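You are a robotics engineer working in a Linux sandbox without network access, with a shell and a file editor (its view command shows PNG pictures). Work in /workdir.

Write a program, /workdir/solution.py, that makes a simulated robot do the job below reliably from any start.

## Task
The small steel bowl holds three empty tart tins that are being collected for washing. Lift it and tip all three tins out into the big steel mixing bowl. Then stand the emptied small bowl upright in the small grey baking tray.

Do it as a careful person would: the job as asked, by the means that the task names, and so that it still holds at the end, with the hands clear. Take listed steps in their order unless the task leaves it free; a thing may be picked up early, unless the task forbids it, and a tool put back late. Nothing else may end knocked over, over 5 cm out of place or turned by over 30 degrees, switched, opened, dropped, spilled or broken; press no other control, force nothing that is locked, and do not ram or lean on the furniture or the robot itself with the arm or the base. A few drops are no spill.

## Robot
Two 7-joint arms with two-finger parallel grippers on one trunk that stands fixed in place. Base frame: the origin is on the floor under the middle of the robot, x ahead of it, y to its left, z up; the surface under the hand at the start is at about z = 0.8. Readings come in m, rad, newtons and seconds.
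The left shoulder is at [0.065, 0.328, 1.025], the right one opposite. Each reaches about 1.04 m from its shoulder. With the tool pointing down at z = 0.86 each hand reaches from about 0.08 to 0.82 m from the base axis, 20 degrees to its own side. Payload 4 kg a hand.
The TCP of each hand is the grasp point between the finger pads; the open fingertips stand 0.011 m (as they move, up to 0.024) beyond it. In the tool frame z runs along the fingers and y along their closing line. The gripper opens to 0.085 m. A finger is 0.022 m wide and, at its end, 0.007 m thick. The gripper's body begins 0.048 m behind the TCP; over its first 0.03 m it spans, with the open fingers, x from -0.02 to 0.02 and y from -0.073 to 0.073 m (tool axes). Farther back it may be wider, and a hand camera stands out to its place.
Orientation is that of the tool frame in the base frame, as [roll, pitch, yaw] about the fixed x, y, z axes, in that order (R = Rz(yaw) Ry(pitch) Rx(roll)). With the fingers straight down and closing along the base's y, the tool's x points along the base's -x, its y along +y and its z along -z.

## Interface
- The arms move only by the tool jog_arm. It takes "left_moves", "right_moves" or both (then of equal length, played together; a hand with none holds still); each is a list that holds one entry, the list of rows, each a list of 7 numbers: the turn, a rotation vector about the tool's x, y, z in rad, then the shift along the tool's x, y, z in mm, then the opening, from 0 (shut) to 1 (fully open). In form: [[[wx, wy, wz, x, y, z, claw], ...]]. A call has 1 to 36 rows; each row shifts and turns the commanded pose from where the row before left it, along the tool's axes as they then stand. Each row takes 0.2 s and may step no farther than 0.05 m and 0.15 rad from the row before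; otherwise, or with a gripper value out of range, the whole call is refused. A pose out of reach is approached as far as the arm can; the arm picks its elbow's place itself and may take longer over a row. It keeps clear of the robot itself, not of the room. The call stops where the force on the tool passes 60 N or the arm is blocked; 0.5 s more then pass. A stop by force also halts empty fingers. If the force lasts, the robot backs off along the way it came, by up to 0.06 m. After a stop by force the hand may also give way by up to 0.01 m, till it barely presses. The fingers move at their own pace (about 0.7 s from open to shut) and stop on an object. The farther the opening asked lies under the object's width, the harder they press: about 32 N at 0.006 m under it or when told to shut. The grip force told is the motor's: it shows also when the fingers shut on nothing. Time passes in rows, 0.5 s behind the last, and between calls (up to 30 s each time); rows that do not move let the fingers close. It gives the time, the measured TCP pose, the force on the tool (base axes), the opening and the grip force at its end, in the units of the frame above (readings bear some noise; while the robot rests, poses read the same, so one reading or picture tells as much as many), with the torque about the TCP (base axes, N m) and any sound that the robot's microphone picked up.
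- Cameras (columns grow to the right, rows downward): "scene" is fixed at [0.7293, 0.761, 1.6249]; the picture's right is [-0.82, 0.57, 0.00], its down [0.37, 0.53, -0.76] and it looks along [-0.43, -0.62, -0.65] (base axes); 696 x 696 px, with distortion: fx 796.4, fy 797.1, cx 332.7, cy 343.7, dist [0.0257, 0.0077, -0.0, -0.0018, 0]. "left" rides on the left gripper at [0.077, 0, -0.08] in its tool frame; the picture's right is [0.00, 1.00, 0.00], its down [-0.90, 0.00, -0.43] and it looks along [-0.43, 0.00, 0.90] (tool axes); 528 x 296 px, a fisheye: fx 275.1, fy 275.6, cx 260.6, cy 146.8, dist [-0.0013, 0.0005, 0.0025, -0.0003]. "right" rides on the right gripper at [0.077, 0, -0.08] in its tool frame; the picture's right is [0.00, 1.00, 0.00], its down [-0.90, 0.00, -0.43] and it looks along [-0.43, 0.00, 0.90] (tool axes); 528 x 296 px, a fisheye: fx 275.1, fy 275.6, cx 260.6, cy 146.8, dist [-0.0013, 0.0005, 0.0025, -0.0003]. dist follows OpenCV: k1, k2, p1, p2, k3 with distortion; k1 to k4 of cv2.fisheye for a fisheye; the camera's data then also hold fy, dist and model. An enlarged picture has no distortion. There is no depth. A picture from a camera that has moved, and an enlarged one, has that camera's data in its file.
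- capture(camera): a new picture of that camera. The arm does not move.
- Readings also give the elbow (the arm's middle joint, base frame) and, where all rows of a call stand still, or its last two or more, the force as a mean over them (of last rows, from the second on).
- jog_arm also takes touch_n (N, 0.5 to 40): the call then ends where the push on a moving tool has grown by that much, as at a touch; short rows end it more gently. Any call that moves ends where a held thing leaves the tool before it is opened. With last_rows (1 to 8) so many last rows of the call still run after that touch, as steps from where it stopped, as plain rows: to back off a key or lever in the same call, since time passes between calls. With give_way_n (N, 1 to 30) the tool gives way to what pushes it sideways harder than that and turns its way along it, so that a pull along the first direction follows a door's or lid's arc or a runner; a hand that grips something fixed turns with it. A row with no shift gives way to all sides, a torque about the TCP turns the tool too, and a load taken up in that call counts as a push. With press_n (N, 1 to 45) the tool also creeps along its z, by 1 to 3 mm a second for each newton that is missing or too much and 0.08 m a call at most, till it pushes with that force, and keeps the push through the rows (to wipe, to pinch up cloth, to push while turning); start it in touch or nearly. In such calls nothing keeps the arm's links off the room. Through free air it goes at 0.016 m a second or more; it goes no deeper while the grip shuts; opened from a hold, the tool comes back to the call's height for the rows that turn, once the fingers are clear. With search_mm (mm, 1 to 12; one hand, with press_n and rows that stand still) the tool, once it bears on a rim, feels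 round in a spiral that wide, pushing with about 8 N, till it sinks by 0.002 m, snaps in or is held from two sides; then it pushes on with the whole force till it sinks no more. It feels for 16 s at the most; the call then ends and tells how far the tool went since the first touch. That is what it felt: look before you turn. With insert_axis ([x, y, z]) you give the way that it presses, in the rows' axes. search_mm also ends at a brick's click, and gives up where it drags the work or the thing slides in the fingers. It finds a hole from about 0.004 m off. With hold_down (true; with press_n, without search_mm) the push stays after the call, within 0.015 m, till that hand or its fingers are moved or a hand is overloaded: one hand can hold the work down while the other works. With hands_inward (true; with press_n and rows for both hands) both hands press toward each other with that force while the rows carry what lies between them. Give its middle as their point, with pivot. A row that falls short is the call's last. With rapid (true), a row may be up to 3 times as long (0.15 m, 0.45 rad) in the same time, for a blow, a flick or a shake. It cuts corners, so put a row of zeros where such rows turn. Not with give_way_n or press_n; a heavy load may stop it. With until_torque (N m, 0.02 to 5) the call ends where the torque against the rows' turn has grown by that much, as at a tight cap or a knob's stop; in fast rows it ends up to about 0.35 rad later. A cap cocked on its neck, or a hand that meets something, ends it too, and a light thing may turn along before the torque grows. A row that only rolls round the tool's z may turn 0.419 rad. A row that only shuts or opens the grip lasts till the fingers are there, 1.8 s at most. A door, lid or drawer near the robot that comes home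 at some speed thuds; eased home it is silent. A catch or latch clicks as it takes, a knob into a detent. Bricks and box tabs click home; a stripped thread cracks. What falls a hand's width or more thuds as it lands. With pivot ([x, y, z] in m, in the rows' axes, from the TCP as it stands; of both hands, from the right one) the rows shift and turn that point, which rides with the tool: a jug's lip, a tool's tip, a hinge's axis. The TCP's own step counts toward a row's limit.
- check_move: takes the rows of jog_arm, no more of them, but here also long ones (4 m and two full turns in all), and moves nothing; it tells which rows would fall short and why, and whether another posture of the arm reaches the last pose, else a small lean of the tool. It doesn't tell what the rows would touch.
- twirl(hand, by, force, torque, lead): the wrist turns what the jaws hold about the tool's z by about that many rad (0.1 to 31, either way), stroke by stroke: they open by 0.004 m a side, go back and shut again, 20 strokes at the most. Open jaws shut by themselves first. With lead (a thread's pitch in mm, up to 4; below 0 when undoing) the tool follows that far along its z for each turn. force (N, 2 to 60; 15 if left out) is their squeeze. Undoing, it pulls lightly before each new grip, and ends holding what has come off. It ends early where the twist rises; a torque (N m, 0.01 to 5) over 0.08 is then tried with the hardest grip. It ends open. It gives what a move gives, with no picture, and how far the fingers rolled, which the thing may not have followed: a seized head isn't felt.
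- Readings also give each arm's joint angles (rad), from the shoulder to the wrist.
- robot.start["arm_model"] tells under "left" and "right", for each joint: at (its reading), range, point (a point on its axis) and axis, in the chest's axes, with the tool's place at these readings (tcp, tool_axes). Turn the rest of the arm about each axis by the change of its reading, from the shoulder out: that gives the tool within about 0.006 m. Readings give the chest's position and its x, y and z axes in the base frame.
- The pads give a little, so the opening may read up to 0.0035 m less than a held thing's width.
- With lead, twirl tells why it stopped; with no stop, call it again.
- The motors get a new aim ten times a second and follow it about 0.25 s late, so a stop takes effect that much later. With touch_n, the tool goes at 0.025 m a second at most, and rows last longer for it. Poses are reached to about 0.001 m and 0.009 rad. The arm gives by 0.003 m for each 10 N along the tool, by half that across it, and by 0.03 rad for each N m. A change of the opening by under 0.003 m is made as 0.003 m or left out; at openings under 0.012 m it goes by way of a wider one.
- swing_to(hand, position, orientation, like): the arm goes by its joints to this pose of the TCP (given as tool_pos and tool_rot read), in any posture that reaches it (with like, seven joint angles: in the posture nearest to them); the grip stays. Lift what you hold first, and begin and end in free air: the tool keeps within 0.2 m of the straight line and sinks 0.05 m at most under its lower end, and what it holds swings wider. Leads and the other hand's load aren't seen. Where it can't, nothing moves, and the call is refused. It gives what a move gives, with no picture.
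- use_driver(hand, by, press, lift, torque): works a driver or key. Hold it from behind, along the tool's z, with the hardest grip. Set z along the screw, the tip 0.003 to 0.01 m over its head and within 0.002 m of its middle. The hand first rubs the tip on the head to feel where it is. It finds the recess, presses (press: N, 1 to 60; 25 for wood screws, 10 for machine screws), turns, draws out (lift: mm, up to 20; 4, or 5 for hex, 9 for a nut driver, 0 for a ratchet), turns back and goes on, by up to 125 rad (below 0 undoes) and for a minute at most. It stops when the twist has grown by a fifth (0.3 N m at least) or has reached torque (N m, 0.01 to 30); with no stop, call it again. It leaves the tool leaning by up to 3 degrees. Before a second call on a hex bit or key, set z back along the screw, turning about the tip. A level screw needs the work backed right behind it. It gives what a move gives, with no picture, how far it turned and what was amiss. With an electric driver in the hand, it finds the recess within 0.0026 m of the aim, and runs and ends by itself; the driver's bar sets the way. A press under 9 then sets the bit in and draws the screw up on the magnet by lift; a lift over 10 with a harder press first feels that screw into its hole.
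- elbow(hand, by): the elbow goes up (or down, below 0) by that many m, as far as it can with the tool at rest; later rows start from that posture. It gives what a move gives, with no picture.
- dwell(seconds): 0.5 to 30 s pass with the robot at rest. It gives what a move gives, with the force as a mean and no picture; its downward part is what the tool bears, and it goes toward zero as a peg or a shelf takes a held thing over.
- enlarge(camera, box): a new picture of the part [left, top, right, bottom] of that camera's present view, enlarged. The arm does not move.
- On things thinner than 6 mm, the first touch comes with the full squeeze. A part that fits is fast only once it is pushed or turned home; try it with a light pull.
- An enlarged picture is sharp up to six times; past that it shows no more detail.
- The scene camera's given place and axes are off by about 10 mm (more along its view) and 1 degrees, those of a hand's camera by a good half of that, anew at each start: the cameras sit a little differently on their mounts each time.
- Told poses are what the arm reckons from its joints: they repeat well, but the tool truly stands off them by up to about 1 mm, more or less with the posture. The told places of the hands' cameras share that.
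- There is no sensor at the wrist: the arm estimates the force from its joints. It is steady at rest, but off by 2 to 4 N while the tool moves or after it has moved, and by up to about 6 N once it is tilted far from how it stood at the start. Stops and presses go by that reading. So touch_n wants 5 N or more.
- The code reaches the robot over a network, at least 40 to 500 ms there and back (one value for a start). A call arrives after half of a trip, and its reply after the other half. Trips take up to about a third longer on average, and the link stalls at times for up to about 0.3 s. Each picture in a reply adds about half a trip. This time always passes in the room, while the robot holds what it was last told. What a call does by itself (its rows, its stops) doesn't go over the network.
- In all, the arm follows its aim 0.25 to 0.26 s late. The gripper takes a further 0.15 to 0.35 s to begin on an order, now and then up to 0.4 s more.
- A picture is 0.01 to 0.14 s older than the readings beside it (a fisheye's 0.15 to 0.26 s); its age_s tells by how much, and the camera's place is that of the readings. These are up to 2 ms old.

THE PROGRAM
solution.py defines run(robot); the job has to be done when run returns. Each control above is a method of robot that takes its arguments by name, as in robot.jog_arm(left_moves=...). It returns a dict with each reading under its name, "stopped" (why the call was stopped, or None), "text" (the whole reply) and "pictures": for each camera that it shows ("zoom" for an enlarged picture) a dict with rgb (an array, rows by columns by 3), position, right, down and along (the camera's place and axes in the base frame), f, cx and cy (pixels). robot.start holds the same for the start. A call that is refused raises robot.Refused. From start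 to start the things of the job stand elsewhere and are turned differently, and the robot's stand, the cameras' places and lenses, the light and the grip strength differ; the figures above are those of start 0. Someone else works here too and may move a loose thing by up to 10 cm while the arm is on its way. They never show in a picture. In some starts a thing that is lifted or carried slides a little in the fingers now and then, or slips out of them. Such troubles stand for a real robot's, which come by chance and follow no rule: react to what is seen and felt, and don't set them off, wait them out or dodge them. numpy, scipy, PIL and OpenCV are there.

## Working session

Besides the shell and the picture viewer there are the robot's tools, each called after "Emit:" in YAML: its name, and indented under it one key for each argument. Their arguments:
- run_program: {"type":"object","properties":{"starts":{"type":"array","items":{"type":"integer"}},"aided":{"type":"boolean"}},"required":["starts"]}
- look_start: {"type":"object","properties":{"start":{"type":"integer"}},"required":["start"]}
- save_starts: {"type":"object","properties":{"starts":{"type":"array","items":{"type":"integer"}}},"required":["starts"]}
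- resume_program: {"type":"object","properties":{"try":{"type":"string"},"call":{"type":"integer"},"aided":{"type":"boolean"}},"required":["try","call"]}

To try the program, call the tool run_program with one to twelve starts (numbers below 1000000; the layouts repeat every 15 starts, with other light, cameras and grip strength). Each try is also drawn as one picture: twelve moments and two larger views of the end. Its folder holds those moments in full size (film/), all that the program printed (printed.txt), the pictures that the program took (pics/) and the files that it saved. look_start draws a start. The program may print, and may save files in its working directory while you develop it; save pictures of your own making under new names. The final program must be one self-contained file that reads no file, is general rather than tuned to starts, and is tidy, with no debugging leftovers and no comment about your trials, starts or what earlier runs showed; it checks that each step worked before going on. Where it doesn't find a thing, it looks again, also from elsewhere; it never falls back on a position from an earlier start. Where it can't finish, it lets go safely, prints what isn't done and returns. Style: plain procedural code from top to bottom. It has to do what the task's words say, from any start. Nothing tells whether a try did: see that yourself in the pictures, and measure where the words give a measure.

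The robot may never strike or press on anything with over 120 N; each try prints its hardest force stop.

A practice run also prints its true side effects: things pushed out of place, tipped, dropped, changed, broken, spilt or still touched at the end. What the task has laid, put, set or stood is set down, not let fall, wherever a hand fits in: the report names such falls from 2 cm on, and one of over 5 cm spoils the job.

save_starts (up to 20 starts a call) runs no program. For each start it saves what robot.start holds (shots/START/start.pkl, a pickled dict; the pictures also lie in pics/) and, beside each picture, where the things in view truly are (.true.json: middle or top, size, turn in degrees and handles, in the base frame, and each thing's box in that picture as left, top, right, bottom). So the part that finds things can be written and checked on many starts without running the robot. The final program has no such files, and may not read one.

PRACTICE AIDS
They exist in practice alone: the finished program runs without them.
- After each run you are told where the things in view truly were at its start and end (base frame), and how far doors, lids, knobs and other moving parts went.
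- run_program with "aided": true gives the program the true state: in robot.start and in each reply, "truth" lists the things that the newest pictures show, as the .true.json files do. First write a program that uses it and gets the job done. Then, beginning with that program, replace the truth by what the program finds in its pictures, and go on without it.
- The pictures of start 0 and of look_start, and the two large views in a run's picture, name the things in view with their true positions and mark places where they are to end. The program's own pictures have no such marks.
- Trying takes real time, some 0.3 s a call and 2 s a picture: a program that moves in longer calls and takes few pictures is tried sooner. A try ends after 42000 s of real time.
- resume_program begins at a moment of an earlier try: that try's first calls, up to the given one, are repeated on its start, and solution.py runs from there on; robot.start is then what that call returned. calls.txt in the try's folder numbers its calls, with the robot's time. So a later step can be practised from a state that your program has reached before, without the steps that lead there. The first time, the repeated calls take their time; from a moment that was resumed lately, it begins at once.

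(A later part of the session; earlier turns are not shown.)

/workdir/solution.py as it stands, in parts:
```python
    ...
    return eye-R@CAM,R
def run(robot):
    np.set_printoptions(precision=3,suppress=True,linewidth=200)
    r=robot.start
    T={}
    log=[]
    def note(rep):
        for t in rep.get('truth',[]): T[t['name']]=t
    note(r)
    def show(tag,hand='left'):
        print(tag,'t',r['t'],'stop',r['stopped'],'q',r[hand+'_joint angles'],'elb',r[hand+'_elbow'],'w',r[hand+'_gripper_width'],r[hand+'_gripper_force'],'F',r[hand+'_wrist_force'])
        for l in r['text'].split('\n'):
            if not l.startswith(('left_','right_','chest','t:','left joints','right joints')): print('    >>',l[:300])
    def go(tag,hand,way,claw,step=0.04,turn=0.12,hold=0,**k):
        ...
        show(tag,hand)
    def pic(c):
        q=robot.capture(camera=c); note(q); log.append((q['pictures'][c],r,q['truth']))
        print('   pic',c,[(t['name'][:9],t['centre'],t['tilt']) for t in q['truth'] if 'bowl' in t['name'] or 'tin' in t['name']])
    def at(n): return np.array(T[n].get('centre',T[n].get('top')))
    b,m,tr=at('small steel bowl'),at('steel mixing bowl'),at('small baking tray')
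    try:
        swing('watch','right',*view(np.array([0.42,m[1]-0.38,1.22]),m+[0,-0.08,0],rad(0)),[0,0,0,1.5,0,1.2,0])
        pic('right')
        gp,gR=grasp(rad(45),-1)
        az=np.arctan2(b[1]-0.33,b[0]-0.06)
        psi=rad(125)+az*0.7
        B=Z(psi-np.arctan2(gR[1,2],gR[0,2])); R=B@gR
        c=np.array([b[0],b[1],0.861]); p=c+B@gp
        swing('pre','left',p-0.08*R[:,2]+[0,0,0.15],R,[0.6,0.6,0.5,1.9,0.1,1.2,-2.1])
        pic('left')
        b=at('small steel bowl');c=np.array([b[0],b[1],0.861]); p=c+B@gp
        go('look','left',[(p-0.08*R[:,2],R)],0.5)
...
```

View /workdir/dev/m.png

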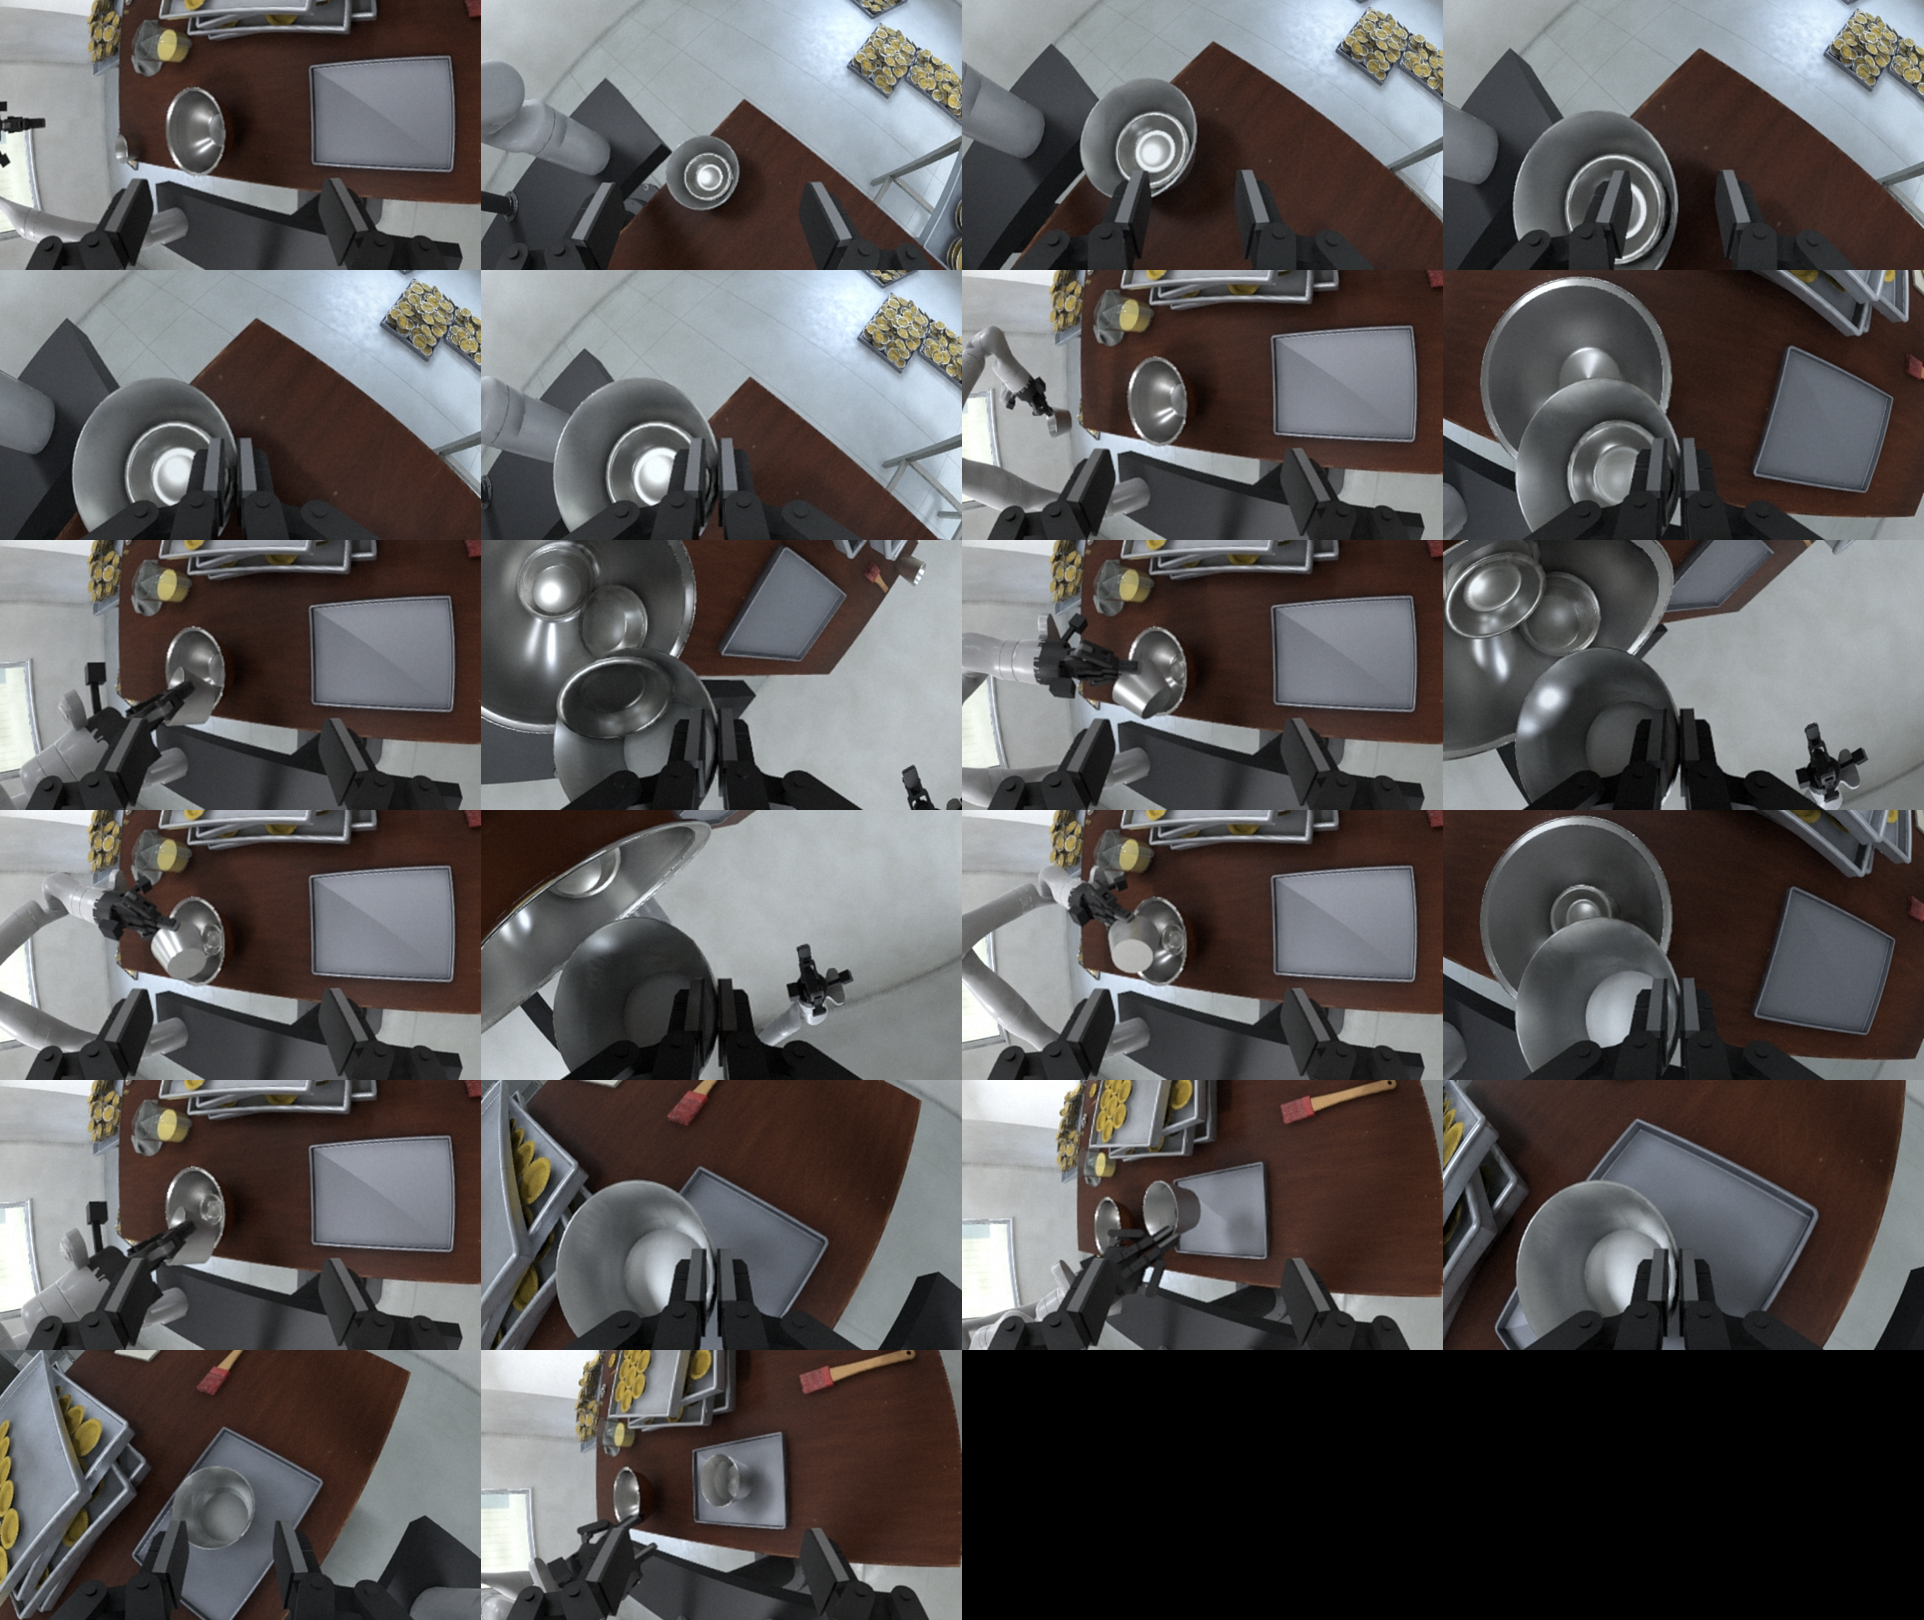

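```bash
cd /workdir; python3 - <<'E'
s=open('solution.py').read()
s=s.replace("def run(robot):\n","def run(robot):\n    import builtins\n    out=open('trace.txt','w')\n    def print(*a): builtins.print(*a,file=out,flush=True)\n")
s=s.replace("        pic('right')\n        gp,gR","        pic('right')\n        gp,gR")
open('solution.py','w').write(s)
E
cp solution.py dev/v1.py
```

```text
(no output)
```

Emit:
run_program:
  starts: [1,2,4,5,7,8,9,10]
  aided: true

```text
start 1: the program ran to its end; ended at 68 s after 39 calls; force stops 0; side effects: none; picture: runs/004_start1/film.png
truly, at the start (base frame, m): small steel bowl middle [0.297, 0.277, 0.83], turned -54.0 degrees; steel mixing bowl middle [0.384, 0.067, 0.845], turned 98.0 degrees; bright tart tin middle [0.297, 0.277, 0.819], turned -52.0 degrees; small baking tray top [0.442, -0.22, 0.803], turned 96.0 degrees; small baking tray middle [0.442, -0.22, 0.808], turned 96.0 degrees; tart shell middle [0.617, -0.052, 0.841], turned 33.0 degrees; tart shell middle [0.646, -0.119, 0.841], turned 62.0 degrees
truly, at the end (base frame, m): small steel bowl middle [0.443, -0.222, 0.834], turned 149.0 degrees; steel mixing bowl middle [0.384, 0.067, 0.845], turned 98.0 degrees; bright tart tin middle [0.414, 0.073, 0.841], turned 159.0 degrees; browned tart tin middle [0.376, 0.052, 0.824], turned -110.0 degrees; bright tart tin middle [0.394, 0.088, 0.822], turned 62.0 degrees; small baking tray top [0.442, -0.22, 0.803], turned 96.0 degrees; small baking tray middle [0.442, -0.22, 0.808], turned 96.0 degrees; tart shell middle [0.653, -0.11, 0.871], turned -162.0 degrees; tart shell middle [0.646, -0.119, 0.841], turned 62.0 degrees; tart shell middle [0.617, -0.052, 0.841],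 turned 33.0 degrees; tart shell middle [0.694, -0.171, 0.871], turned -22.0 degrees; pastry brush middle [0.644, -0.47, 0.806], turned 100.0 degrees; tart shell middle [0.727, -0.105, 0.871], turned 111.0 degrees; tart shell middle [0.629, 0.074, 0.841], turned 149.0 degrees; tart shell middle [0.689, 0.042, 0.901], turned 160.0 degrees; tart shell middle [0.767, -0.166, 0.871], turned 86.0 degrees

start 2: the program ran to its end; ended at 78 s after 39 calls; force stops 0; side effects: none; picture: runs/004_start2/film.png
truly, at the start (base frame, m): small steel bowl middle [0.338, 0.241, 0.83], turned 164.0 degrees; steel mixing bowl middle [0.355, -0.043, 0.845], turned 14.0 degrees; browned tart tin middle [0.338, 0.241, 0.815], turned 164.0 degrees; bright tart tin middle [0.338, 0.241, 0.819], turned 166.0 degrees; small baking tray top [0.381, -0.331, 0.803], turned 93.0 degrees; custard jug middle [0.554, 0.152, 0.86], turned -97.0 degrees; tart shell middle [0.62, -0.013, 0.901], turned -30.0 degrees; tart shell middle [0.669, 0.041, 0.901], turned -52.0 degrees; tart shell middle [0.564, -0.174, 0.841], turned 29.0 degrees; small baking tray middle [0.381, -0.331, 0.808], turned 93.0 degrees; tart shell middle [0.642, -0.084, 0.901], turned 157.0 degrees; tart shell middle [0.584, -0.048, 0.841], turned 146.0 degrees; tart shell middle [0.629, 0.009, 0.841], turned 97.0 degrees; tart shell middle [0.59, -0.242, 0.841], turned 59.0 degrees; tart shell middle [0.691, -0.028, 0.901], turned -90.0 degrees
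truly, at the end (base frame, m): small steel bowl middle [0.389, -0.342, 0.834], turned -1.0 degrees; steel mixing bowl middle [0.355, -0.043, 0.845], turned 14.0 degrees; bright tart tin middle [0.369, -0.027, 0.824], turned 21.0 degrees; browned tart tin middle [0.369, -0.027, 0.828], turned 21.0 degrees; bright tart tin middle [0.354, -0.047, 0.811], turned -82.0 degrees; small baking tray top [0.381, -0.331, 0.803], turned 93.0 degrees; small baking tray middle [0.381, -0.331, 0.808], turned 93.0 degrees; tart shell middle [0.598, -0.234, 0.871], turned -165.0 degrees; tart shell middle [0.59, -0.242, 0.841], turned 59.0 degrees; tart shell middle [0.564, -0.174, 0.841], turned 29.0 degrees; pastry brush middle [0.568, -0.593, 0.806], turned 97.0 degrees; tart shell middle [0.634, -0.297, 0.871], turned -26.0 degrees; oil cup middle [0.666, -0.659, 0.835], turned 93.0 degrees; tart shell middle [0.642, -0.084, 0.901], turned 157.0 degrees; tart shell middle [0.584, -0.048, 0.841], turned 146.0 degrees; tart shell middle [0.708, -0.296, 0.871], turned 83.0 degrees

start 4: the program ran to its end; ended at 73 s after 39 calls; force stops 0; side effects: none; picture: runs/004_start4/film.png
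truly, at the start (base frame, m): small steel bowl middle [0.199, 0.411, 0.83], turned -173.0 degrees; steel mixing bowl middle [0.276, 0.143, 0.845], turned -1.0 degrees; bright tart tin middle [0.199, 0.411, 0.811], turned -173.0 degrees; bright tart tin middle [0.199, 0.411, 0.819], turned -172.0 degrees; small baking tray top [0.359, -0.267, 0.803], turned 96.0 degrees; tart shell middle [0.577, 0.065, 0.901], turned -26.0 degrees; tart shell middle [0.604, -0.004, 0.901], turned 161.0 degrees; tart shell middle [0.649, 0.055, 0.901], turned -86.0 degrees; tart shell middle [0.544, 0.028, 0.841], turned 150.0 degrees; tart shell middle [0.622, 0.122, 0.901], turned -48.0 degrees; tart shell middle [0.676, -0.015, 0.901], turned -171.0 degrees; custard jug middle [0.501, 0.226, 0.86], turned -94.0 degrees; tart shell middle [0.532, -0.098, 0.841], turned 33.0 degrees; tart shell middle [0.585, 0.088, 0.841], turned 101.0 degrees; tart shell middle [0.694, 0.111, 0.901], turned 92.0 degrees; tart shell middle [0.72, 0.043, 0.901], turned 112.0 degrees
truly, at the end (base frame, m): small steel bowl middle [0.367, -0.279, 0.834], turned -9.0 degrees; steel mixing bowl middle [0.276, 0.143, 0.845], turned -1.0 degrees; bright tart tin middle [0.271, 0.147, 0.819], turned 12.0 degrees; browned tart tin middle [0.27, 0.141, 0.824], turned -5.0 degrees; bright tart tin middle [0.27, 0.138, 0.811], turned -83.0 degrees; small baking tray top [0.359, -0.267, 0.803], turned 96.0 degrees; small baking tray middle [0.359, -0.267, 0.808], turned 96.0 degrees; tart shell middle [0.569, -0.156, 0.871], turned -162.0 degrees; tart shell middle [0.562, -0.165, 0.841], turned 63.0 degrees; tart shell middle [0.532, -0.098, 0.841], turned 33.0 degrees; tart shell middle [0.61, -0.217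, 0.871], turned -22.0 degrees; pastry brush middle [0.562, -0.517, 0.806], turned 100.0 degrees; oil cup middle [0.664, -0.576, 0.835], turned 96.0 degrees; tart shell middle [0.544, 0.028, 0.841], turned 150.0 degrees; tart shell middle [0.604, -0.004, 0.901], turned 161.0 degrees; tart shell middle [0.683, -0.211, 0.871], turned 87.0 degrees

start 5: the program ran to its end; ended at 80 s after 39 calls; force stops 1, the hardest at 66 N; side effects: custard jug was pushed out of place; picture: runs/004_start5/film.png
truly, at the start (base frame, m): small steel bowl middle [0.418, 0.3, 0.83], turned 55.0 degrees; steel mixing bowl middle [0.384, 0.063, 0.845], turned -138.0 degrees; bright tart tin middle [0.418, 0.3, 0.819], turned 57.0 degrees; small baking tray top [0.448, -0.254, 0.803], turned 97.0 degrees; custard jug middle [0.587, 0.241, 0.86], turned -93.0 degrees; tart shell middle [0.664, 0.08, 0.901], turned -26.0 degrees; tart shell middle [0.709, 0.137, 0.901], turned -48.0 degrees; small baking tray middle [0.448, -0.254, 0.808], turned 97.0 degrees; tart shell middle [0.631, 0.043, 0.841], turned 150.0 degrees; tart shell middle [0.62, -0.084, 0.841], turned 33.0 degrees; tart shell middle [0.692, 0.011, 0.901], turned 161.0 degrees; tart shell middle [0.672, 0.103, 0.841], turned 101.0 degrees; tart shell middle [0.736, 0.07, 0.901], turned -86.0 degrees; tart shell middle [0.651, -0.15, 0.841], turned 63.0 degrees; tart shell middle [0.781, 0.126, 0.901], turned 92.0 degrees; tart shell middle [0.699, -0.202, 0.871], turned -22.0 degrees
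truly, at the end (base frame, m): small steel bowl middle [0.418, 0.3, 0.83], turned 55.0 degrees; steel mixing bowl middle [0.384, 0.063, 0.845], turned -138.0 degrees; bright tart tin middle [0.418, 0.3, 0.819], turned 57.0 degrees; small baking tray top [0.448, -0.254, 0.803], turned 97.0 degrees; small baking tray middle [0.448, -0.254, 0.808], turned 97.0 degrees; tart shell middle [0.658, -0.141, 0.871], turned -161.0 degrees; tart shell middle [0.651, -0.15, 0.841], turned 63.0 degrees; tart shell middle [0.62, -0.084, 0.841], turned 33.0 degrees; tart shell middle [0.699, -0.202, 0.871], turned -22.0 degrees; tart shell middle [0.678, -0.181, 0.811], turned -82.0 degrees; pastry brush middle [0.653, -0.502, 0.806], turned 101.0 degrees; tart shell middle [0.631, 0.043, 0.841], turned 150.0 degrees; tart shell middle [0.692, 0.011, 0.901], turned 161.0 degrees; tart shell middle [0.772, -0.196, 0.871], turned 87.0 degrees

start 7: the program ran to its end; ended at 60 s after 39 calls; force stops 0; side effects: none; picture: runs/004_start7/film.png
truly, at the start (base frame, m): small steel bowl middle [0.279, 0.363, 0.83], turned 70.0 degrees; steel mixing bowl middle [0.335, -0.02, 0.845], turned 164.0 degrees; bright tart tin middle [0.279, 0.363, 0.819], turned 72.0 degrees; small baking tray top [0.3, -0.359, 0.803], turned 83.0 degrees; custard jug middle [0.548, 0.09, 0.86], turned -107.0 degrees; tart shell middle [0.587, -0.084, 0.901], turned -39.0 degrees; tart shell middle [0.598, -0.157, 0.901], turned 148.0 degrees; tart shell middle [0.506, -0.233, 0.841], turned 20.0 degrees; tart shell middle [0.546, -0.113, 0.841], turned 137.0 degrees; tart shell middle [0.654, -0.11, 0.901], turned -99.0 degrees; tart shell middle [0.644, -0.038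, 0.901], turned -61.0 degrees; tart shell middle [0.521, -0.305, 0.841], turned 50.0 degrees; tart shell middle [0.665, -0.183, 0.901], turned 176.0 degrees; tart shell middle [0.6, -0.063, 0.841], turned 88.0 degrees; tart shell middle [0.556, -0.366, 0.871], turned -35.0 degrees; small baking tray middle [0.3, -0.359, 0.808], turned 83.0 degrees
truly, at the end (base frame, m): small steel bowl middle [0.308, -0.366, 0.834], turned -109.0 degrees; steel mixing bowl middle [0.335, -0.02, 0.845], turned 164.0 degrees; bright tart tin middle [0.345, -0.016, 0.824], turned -32.0 degrees; browned tart tin middle [0.345, -0.016, 0.828], turned -68.0 degrees; bright tart tin middle [0.332, -0.023, 0.811], turned -47.0 degrees; small baking tray top [0.3, -0.359, 0.803], turned 83.0 degrees; small baking tray middle [0.3, -0.359, 0.808], turned 83.0 degrees; tart shell middle [0.521, -0.305, 0.841], turned 50.0 degrees; tart shell middle [0.53, -0.298, 0.871], turned -175.0 degrees; tart shell middle [0.506, -0.233, 0.841], turned 20.0 degrees; tart shell middle [0.556, -0.366, 0.871], turned -35.0 degrees; tart shell middle [0.541, -0.342, 0.811], turned -95.0 degrees; pastry brush middle [0.443, -0.648, 0.806], turned 87.0 degrees; oil cup middle [0.529, -0.728, 0.835], turned 83.0 degrees; tart shell middle [0.629, -0.377, 0.871], turned 74.0 degrees; tart shell middle [0.546, -0.113, 0.841], turned 137.0 degrees

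start 8: the program ran to its end; ended at 65 s after 39 calls; force stops 0; side effects: none; picture: runs/004_start8/film.png
truly, at the start (base frame, m): small steel bowl middle [0.238, 0.43, 0.83], turned -68.0 degrees; steel mixing bowl middle [0.356, 0.269, 0.845], turned 99.0 degrees; bright tart tin middle [0.238, 0.43, 0.819], turned -66.0 degrees; small baking tray top [0.409, -0.225, 0.803], turned 96.0 degrees; tart shell middle [0.628, 0.107, 0.901], turned -27.0 degrees; tart shell middle [0.655, 0.038, 0.901], turned 161.0 degrees; tart shell middle [0.595, 0.07, 0.841], turned 149.0 degrees; tart shell middle [0.583, -0.057, 0.841], turned 33.0 degrees; tart shell middle [0.7, 0.096, 0.901], turned -87.0 degrees; tart shell middle [0.674, 0.164, 0.901], turned -48.0 degrees; tart shell middle [0.727, 0.027, 0.901], turned -171.0 degrees; tart shell middle [0.637, 0.13, 0.841], turned 101.0 degrees; custard jug middle [0.553, 0.268, 0.86], turned -94.0 degrees; tart shell middle [0.66, -0.175, 0.871], turned -22.0 degrees; tart shell middle [0.746, 0.152, 0.901], turned 92.0 degrees; tart shell middle [0.772, 0.084, 0.901], turned 112.0 degrees
truly, at the end (base frame, m): small steel bowl middle [0.408, -0.229, 0.834], turned 106.0 degrees; steel mixing bowl middle [0.356, 0.269, 0.845], turned 99.0 degrees; bright tart tin middle [0.366, 0.258, 0.829], turned -151.0 degrees; browned tart tin middle [0.336, 0.295, 0.828], turned -173.0 degrees; bright tart tin middle [0.356, 0.269, 0.811], turned 126.0 degrees; small baking tray top [0.409, -0.225, 0.803], turned 96.0 degrees; small baking tray middle [0.409, -0.225, 0.808], turned 96.0 degrees; tart shell middle [0.62, -0.114, 0.871], turned -162.0 degrees; tart shell middle [0.613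, -0.123, 0.841], turned 63.0 degrees; tart shell middle [0.583, -0.057, 0.841], turned 33.0 degrees; tart shell middle [0.66, -0.175, 0.871], turned -22.0 degrees; pastry brush middle [0.611, -0.475, 0.806], turned 100.0 degrees; tart shell middle [0.693, -0.109, 0.871], turned 111.0 degrees; tart shell middle [0.595, 0.07, 0.841], turned 149.0 degrees; tart shell middle [0.655, 0.038, 0.901], turned 161.0 degrees; tart shell middle [0.733, -0.17, 0.871], turned 86.0 degrees

start 9: the program ran to its end; ended at 80 s after 39 calls; force stops 0; side effects: none; picture: runs/004_start9/film.png
truly, at the start (base frame, m): small steel bowl middle [0.265, 0.26, 0.83], turned 53.0 degrees; steel mixing bowl middle [0.371, 0.044, 0.845], turned 90.0 degrees; bright tart tin middle [0.265, 0.26, 0.819], turned 54.0 degrees; small baking tray top [0.343, -0.336, 0.803], turned 88.0 degrees; custard jug middle [0.551, 0.133, 0.86], turned -102.0 degrees; tart shell middle [0.537, -0.193, 0.841], turned 25.0 degrees; tart shell middle [0.604, -0.037, 0.901], turned -34.0 degrees; tart shell middle [0.622, -0.109, 0.901], turned 153.0 degrees; tart shell middle [0.566, -0.069, 0.841], turned 142.0 degrees; tart shell middle [0.558, -0.263, 0.841], turned 55.0 degrees; small baking tray middle [0.343, -0.336, 0.808], turned 88.0 degrees; tart shell middle [0.657, 0.013, 0.901], turned -56.0 degrees; tart shell middle [0.674, -0.057, 0.901], turned -94.0 degrees; tart shell middle [0.598, -0.321, 0.871], turned -30.0 degrees; tart shell middle [0.691, -0.129, 0.901], turned -179.0 degrees; tart shell middle [0.616, -0.015, 0.841], turned 93.0 degrees
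truly, at the end (base frame, m): small steel bowl middle [0.342, -0.339, 0.834], turned -99.0 degrees; steel mixing bowl middle [0.371, 0.044, 0.845], turned 90.0 degrees; bright tart tin middle [0.35, 0.048, 0.827], turned -87.0 degrees; browned tart tin middle [0.367, 0.045, 0.816], turned -21.0 degrees; bright tart tin middle [0.373, 0.045, 0.811], turned 25.0 degrees; small baking tray top [0.343, -0.336, 0.803], turned 88.0 degrees; small baking tray middle [0.343, -0.336, 0.808], turned 88.0 degrees; pastry brush middle [0.51, -0.611, 0.806], turned 92.0 degrees; tart shell middle [0.566, -0.255, 0.871], turned -170.0 degrees; tart shell middle [0.558, -0.263, 0.841], turned 55.0 degrees; tart shell middle [0.537, -0.193, 0.841], turned 25.0 degrees; tart shell middle [0.598, -0.321, 0.871], turned -30.0 degrees; oil cup middle [0.603, -0.684, 0.835], turned 88.0 degrees; tart shell middle [0.581, -0.298, 0.811], turned -90.0 degrees; tart shell middle [0.566, -0.069, 0.841], turned 142.0 degrees; tart shell middle [0.622, -0.109, 0.901], turned 153.0 degrees

start 10: the program ran to its end; ended at 71 s after 39 calls; force stops 0; side effects: none; picture: runs/004_start10/film.png
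truly, at the start (base frame, m): small steel bowl middle [0.358, 0.469, 0.83], turned 104.0 degrees; steel mixing bowl middle [0.289, 0.215, 0.845], turned 71.0 degrees; bright tart tin middle [0.358, 0.469, 0.819], turned 105.0 degrees; small baking tray top [0.365, -0.241, 0.803], turned 97.0 degrees; tart shell middle [0.581, 0.093, 0.901], turned -26.0 degrees; tart shell middle [0.609, 0.024, 0.901], turned 161.0 degrees; tart shell middle [0.548, 0.055, 0.841], turned 150.0 degrees; grey rag middle [0.533, 0.432, 0.813], its own corners [[0.566, 0.422, 0.801], [0.55, 0.503, 0.816], [0.513, 0.519, 0.817], [0.483, 0.352, 0.801]], 35% lying open; custard jug middle [0.504, 0.253, 0.86], turned -93.0 degrees; tart shell middle [0.537, -0.071, 0.841], turned 33.0 degrees; tart shell middle [0.626, 0.15, 0.901], turned -48.0 degrees; tart shell middle [0.653, 0.083, 0.901], turned -86.0 degrees; tart shell middle [0.589, 0.116, 0.841], turned 101.0 degrees; tart shell middle [0.68, 0.014, 0.901], turned -171.0 degrees; tart shell middle [0.698, 0.139, 0.901], turned 92.0 degrees; tart shell middle [0.616, -0.189, 0.871], turned -22.0 degrees
truly, at the end (base frame, m): small steel bowl middle [0.378, -0.267, 0.834], turned -95.0 degrees; steel mixing bowl middle [0.289, 0.215, 0.845], turned 71.0 degrees; bright tart tin middle [0.274, 0.181, 0.822], turned -57.0 degrees; browned tart tin middle [0.289, 0.209, 0.825], turned -42.0 degrees; bright tart tin middle [0.302, 0.239, 0.823], turned -45.0 degrees; small baking tray top [0.365, -0.241, 0.803], turned 97.0 degrees; small baking tray middle [0.365, -0.241, 0.808], turned 97.0 degrees; tart shell middle [0.575, -0.129, 0.871], turned -161.0 degrees; tart shell middle [0.537, -0.071, 0.841], turned 33.0 degrees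; tart shell middle [0.568, -0.138, 0.841], turned 63.0 degrees; tart shell middle [0.616, -0.189, 0.871], turned -22.0 degrees; pastry brush middle [0.57, -0.489, 0.806], turned 101.0 degrees; oil cup middle [0.673, -0.548, 0.835], turned 97.0 degrees; tart shell middle [0.548, 0.055, 0.841], turned 150.0 degrees; tart shell middle [0.609, 0.024, 0.901], turned 161.0 degrees; tart shell middle [0.689, -0.183, 0.871], turned 87.0 degrees
```

```bash
cd /workdir; python3 - <<'E'
import re,glob
for d in sorted(glob.glob('runs/004_*')):
    L=open(d+'/trace.txt').read().split('\n'); o=[]; tag=''
    for l in L:
        if l and not l.startswith(' ') and ' t ' in l:
            tag=l.split(' t ')[0]; w=re.search(r' w (\S+) (\S+)',l)
            if tag=='shut': o.append('grip %s %s'%w.groups())
        m=re.search(r"pic left \[\('small ste', (\[.*?\]), (\d+)",l)
        if m: o.append('%s:%s'%(tag.replace('tilt ','T'),m.group(2)))
        if 'MISS' in l and tag!='touch': o.append('MISS(%s)'%l.split()[1][:5])
        if '>>' in l and tag!='touch': o.append(l[:150])
    print(d[-6:],' '.join(o))
E
head -14 runs/004_start5/trace.txt | cut -c1-250; grep -h -E '^(tilt 125|lower|carry)' runs/004_*/trace.txt | cut -c1-120
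```

```text
start1 pre:0 look:0 in:0 grip 0.007 34.9 shut:1 lift:1 carry:30 T80:80 T105:105 T125:124 back:30 to tray:1 touch:1 out:0
tart10 pre:0 look:0 in:0 grip 0.0069 28.1 shut:1 lift:1 carry:27 T80:73 T105:96 T125:112 back:20 to tray:21 touch:21 out:0
start2 pre:0 look:0 in:0 grip 0.0067 41.2 shut:1 lift:1 carry:30 T80:76 T105:101 T125:121 back:22 to tray:12 touch:13 out:0
start4 pre:0 look:0 in:0 grip 0.0064 41.8 shut:1 lift:3 carry:23 T80:73 T105:97 T125:118 back:23 to tray:12 touch:13 out:0
start5 pre:0 look:0     >> stops so far: 1, the hardest at 66 N     >> stopped in row 6 (left hand): the force on the tool passed its limit at 66 N (the readings are from after the stop); the commanded pose is now  MISS(0.056) in:0 grip 0.0 20.8     >> stops so far: 1, the hardest at 66 N shut:0     >> stops so far: 1, the hardest at 66 N lift:0     >> stops so far: 1, the hardest at 66 N carry:0     >> stops so far: 1, the hardest at 66 N T80:0     >> stops so far: 1, the hardest at 66 N T105:0     >> stops so far: 1, the hardest at 66 N T125:0     >> stops so far: 1, the hardest at 66 N back:0     >> stops so far: 1, the hardest at 66 N     >> stops so far: 1, the hardest at 66 N to tray:0     >> stops so far: 1, the hardest at 66 N touch:0     >> stops so far: 1, the hardest at 66 N     >> stops so far: 1, the hardest at 66 N out:0
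start7 pre:0 look:0 in:0 grip 0.0063 33.1 shut:1 lift:1 carry:29 T80:79 T105:104 T125:123 back:29 to tray:1     >> left hand out of reach, approached as far as the arm can: row 2 (row 2: the arm would meet the other arm; short by 0.009 m and 0.0 rad) MISS(0.045) touch:1     >> left hand out of reach, approached as far as the arm can: row 1 (row 1: the arm would meet the other arm; short by 0.004 m and 0.0 rad) MISS(0.145) out:0
start8 pre:0 look:0 in:0 grip 0.0068 26.2 shut:1 lift:0 carry:30 T80:80 T105:105 T125:124 back:30 to tray:1 touch:1 out:0
start9 pre:0 look:0 in:0 grip 0.0068 43.1 shut:1 lift:1 carry:29 T80:79 T105:105 MISS(0.013) T125:119 MISS(0.006) back:34 to tray:1 touch:0 out:0
watch t 7.2 stop None q [0.421, -0.274, 0.672, 2.009, -0.602, 1.166, 0.311] elb [-0.0378, -0.381, 1.431] w 0.0853 0.0 F [-0.8, -0.4, 0.1]
   pic right [('small ste', [0.418, 0.3, 0.83], 0), ('steel mix', [0.384, 0.063, 0.845], 0), ('bright ta', [0.418, 0.3, 0.819], 0)]
pre t 21.9 stop None q [0.787, 0.897, 0.949, 0.932, 0.017, 2.012, -1.737] elb [0.2999, 0.1002, 1.283] w 0.0853 0.2 F [2.9, -0.3, -2.0]
   pic left [('small ste', [0.418, 0.3, 0.83], 0), ('steel mix', [0.384, 0.063, 0.845], 0), ('bright ta', [0.418, 0.3, 0.819], 0)]
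look t 24.4 stop None q [0.82, 1.04, 0.89, 1.171, -0.094, 1.703, -1.871] elb [0.315, 0.068, 1.2327] w 0.042 0.1 F [1.9, 0.4, 9.2]
   pic left [('small ste', [0.418, 0.3, 0.83], 0), ('steel mix', [0.384, 0.063, 0.845], 0), ('bright ta', [0.418, 0.3, 0.811], 0), ('browned t', [0.418, 0.3, 0.815], 0), ('bright ta', [0.418, 0.3, 0.819], 0)]
in t 27.1 stop stopped in row 6 (left hand): the force on the tool passed its limit at 66 N (the readings are from after the stop); the commanded pose is now the measured one q [0.869, 0.983, 0.92, 1.356, -0.082, 1.538, -1.894] elb [0.294, 0.0661, 1.
    >> stops so far: 1, the hardest at 66 N
    >> stopped in row 6 (left hand): the force on the tool passed its limit at 66 N (the readings are from after the stop); the commanded pose is now the measured one
    MISS 0.05649759218755225 0.07051742998400293
   pic left [('small ste', [0.418, 0.3, 0.83], 0), ('steel mix', [0.384, 0.063, 0.845], 0), ('bright ta', [0.418, 0.3, 0.811], 0), ('browned t', [0.418, 0.3, 0.815], 0), ('bright ta', [0.418, 0.3, 0.819], 0)]
shut t 30.6 stop None q [0.864, 0.983, 0.918, 1.351, -0.08, 1.545, -1.888] elb [0.2948, 0.0669, 1.254] w 0.0 20.8 F [4.0, 0.1, -0.9]
    >> stops so far: 1, the hardest at 66 N
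   pic left [('small ste', [0.418, 0.3, 0.83], 0), ('steel mix', [0.384, 0.063, 0.845], 0), ('bright ta', [0.418, 0.3, 0.819], 0)]
carry t 35.7 stop None q [1.543, 0.351, 0.623, 1.747, 0.152, 0.918, -1.393] elb [0.0711, 0.182, 1.4191] w 0.007 35.1 F [
tilt 125 t 44.6 stop None q [0.096, 0.915, 0.258, 1.785, -1.244, 1.77, 0.269] elb [0.393, 0.303, 1.2798] w 0.007 34.4 F 
lower t 59.3 stop None q [1.621, 0.778, 0.668, 1.796, 0.86, -0.058, -1.162] elb [0.0518, 0.032, 1.3221] w 0.007 35.3 F [
carry t 31.2 stop None q [2.014, -0.154, 0.777, 2.222, 0.56, 0.997, -1.878] elb [0.0919, 0.3812, 1.4411] w 0.006 27.4 F 
tilt 125 t 43.2 stop None q [1.894, -1.752, 1.513, 1.998, 0.356, 1.18, -1.147] elb [0.202, 0.7199, 0.955] w 0.0048 26.8 
lower t 62.7 stop None q [1.555, 0.705, 0.281, 1.794, 1.546, 0.307, -1.85] elb [0.0701, 0.056, 1.3441] w 0.0039 25.7 F [
carry t 39.2 stop None q [1.588, 0.543, 0.576, 1.447, 0.065, 1.072, -1.466] elb [0.062, 0.11, 1.383] w 0.0067 40.9 F [1.
tilt 125 t 51.6 stop None q [0.192, 0.887, 0.033, 1.857, -1.386, 1.52, 0.232] elb [0.3809, 0.2729, 1.2911] w 0.0063 40.8
lower t 69.5 stop None q [1.529, 0.855, 0.281, 1.44, 0.934, 0.358, -1.223] elb [0.0789, 0.012, 1.2991] w 0.0053 39.8 F [
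carry t 39.5 stop None q [1.534, 0.065, 0.272, 2.056, 0.419, 0.972, -1.833] elb [0.0671, 0.301, 1.445] w 0.0048 40.4 F [
tilt 125 t 49.6 stop None q [2.105, -1.244, 2.056, 2.122, -0.325, 0.935, -0.323] elb [0.2749, 0.6641, 1.165] w 0.0048 40
lower t 65.5 stop None q [1.59, 0.744, 0.314, 1.7, 1.292, 0.3, -1.618] elb [0.0599, 0.0439, 1.3329] w 0.0044 39.8 F [-1.
carry t 39.5 stop None q [1.513, 0.344, 0.579, 1.74, 0.169, 0.922, -1.415] elb [0.075, 0.186, 1.42] w 0.0 21.2 F [1.4, -
tilt 125 t 51.9 stop None q [0.079, 0.913, 0.222, 1.787, -1.241, 1.744, 0.262] elb [0.3929, 0.3089, 1.2809] w 0.0 21.0 F
lower t 70.7 stop None q [1.532, 0.794, 0.522, 1.667, 0.831, 0.065, -1.108] elb [0.0781, 0.0281, 1.317] w 0.0 21.1 F [1.
carry t 33.3 stop None q [1.644, 0.485, 0.592, 1.546, 0.096, 1.044, -1.515] elb [0.0518, 0.131, 1.395] w 0.0063 33.2 F [
tilt 125 t 41.5 stop None q [0.223, 0.859, 0.143, 1.95, -1.381, 1.59, 0.314] elb [0.3731, 0.265, 1.299] w 0.0063 32.8 F 
lower t 55.4 stop None q [1.527, 0.817, 0.007, 1.314, 1.018, 0.674, -1.253] elb [0.0792, 0.0241, 1.3131] w 0.0063 32.4 F
carry t 28.9 stop None q [1.417, -0.133, 0.592, 2.227, 0.483, 0.84, -1.457] elb [0.0578, 0.383, 1.442] w 0.0068 26.6 F [
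tilt 125 t 39.4 stop None q [1.995, -1.354, 1.962, 1.693, -0.103, 1.377, -0.553] elb [0.242, 0.697, 1.121] w 0.0068 26.4
lower t 57.0 stop None q [1.321, 0.688, 0.082, 1.806, 1.738, 0.358, -1.904] elb [0.131, 0.0723, 1.35] w 0.0068 26.2 F [-
carry t 39.3 stop None q [1.395, 0.353, 0.358, 1.7, 0.265, 0.962, -1.548] elb [0.092, 0.1859, 1.4189] w 0.0068 42.7 F [1
tilt 125 t 51.5 stop None q [0.014, 0.808, 0.038, 1.852, -1.197, 1.543, 0.236] elb [0.365, 0.331, 1.3148] w 0.0068 43.0 
lower t 70.3 stop None q [1.574, 0.85, 0.234, 1.443, 1.005, 0.431, -1.33] elb [0.064, 0.0129, 1.301] w 0.0065 43.1 F [3.
```

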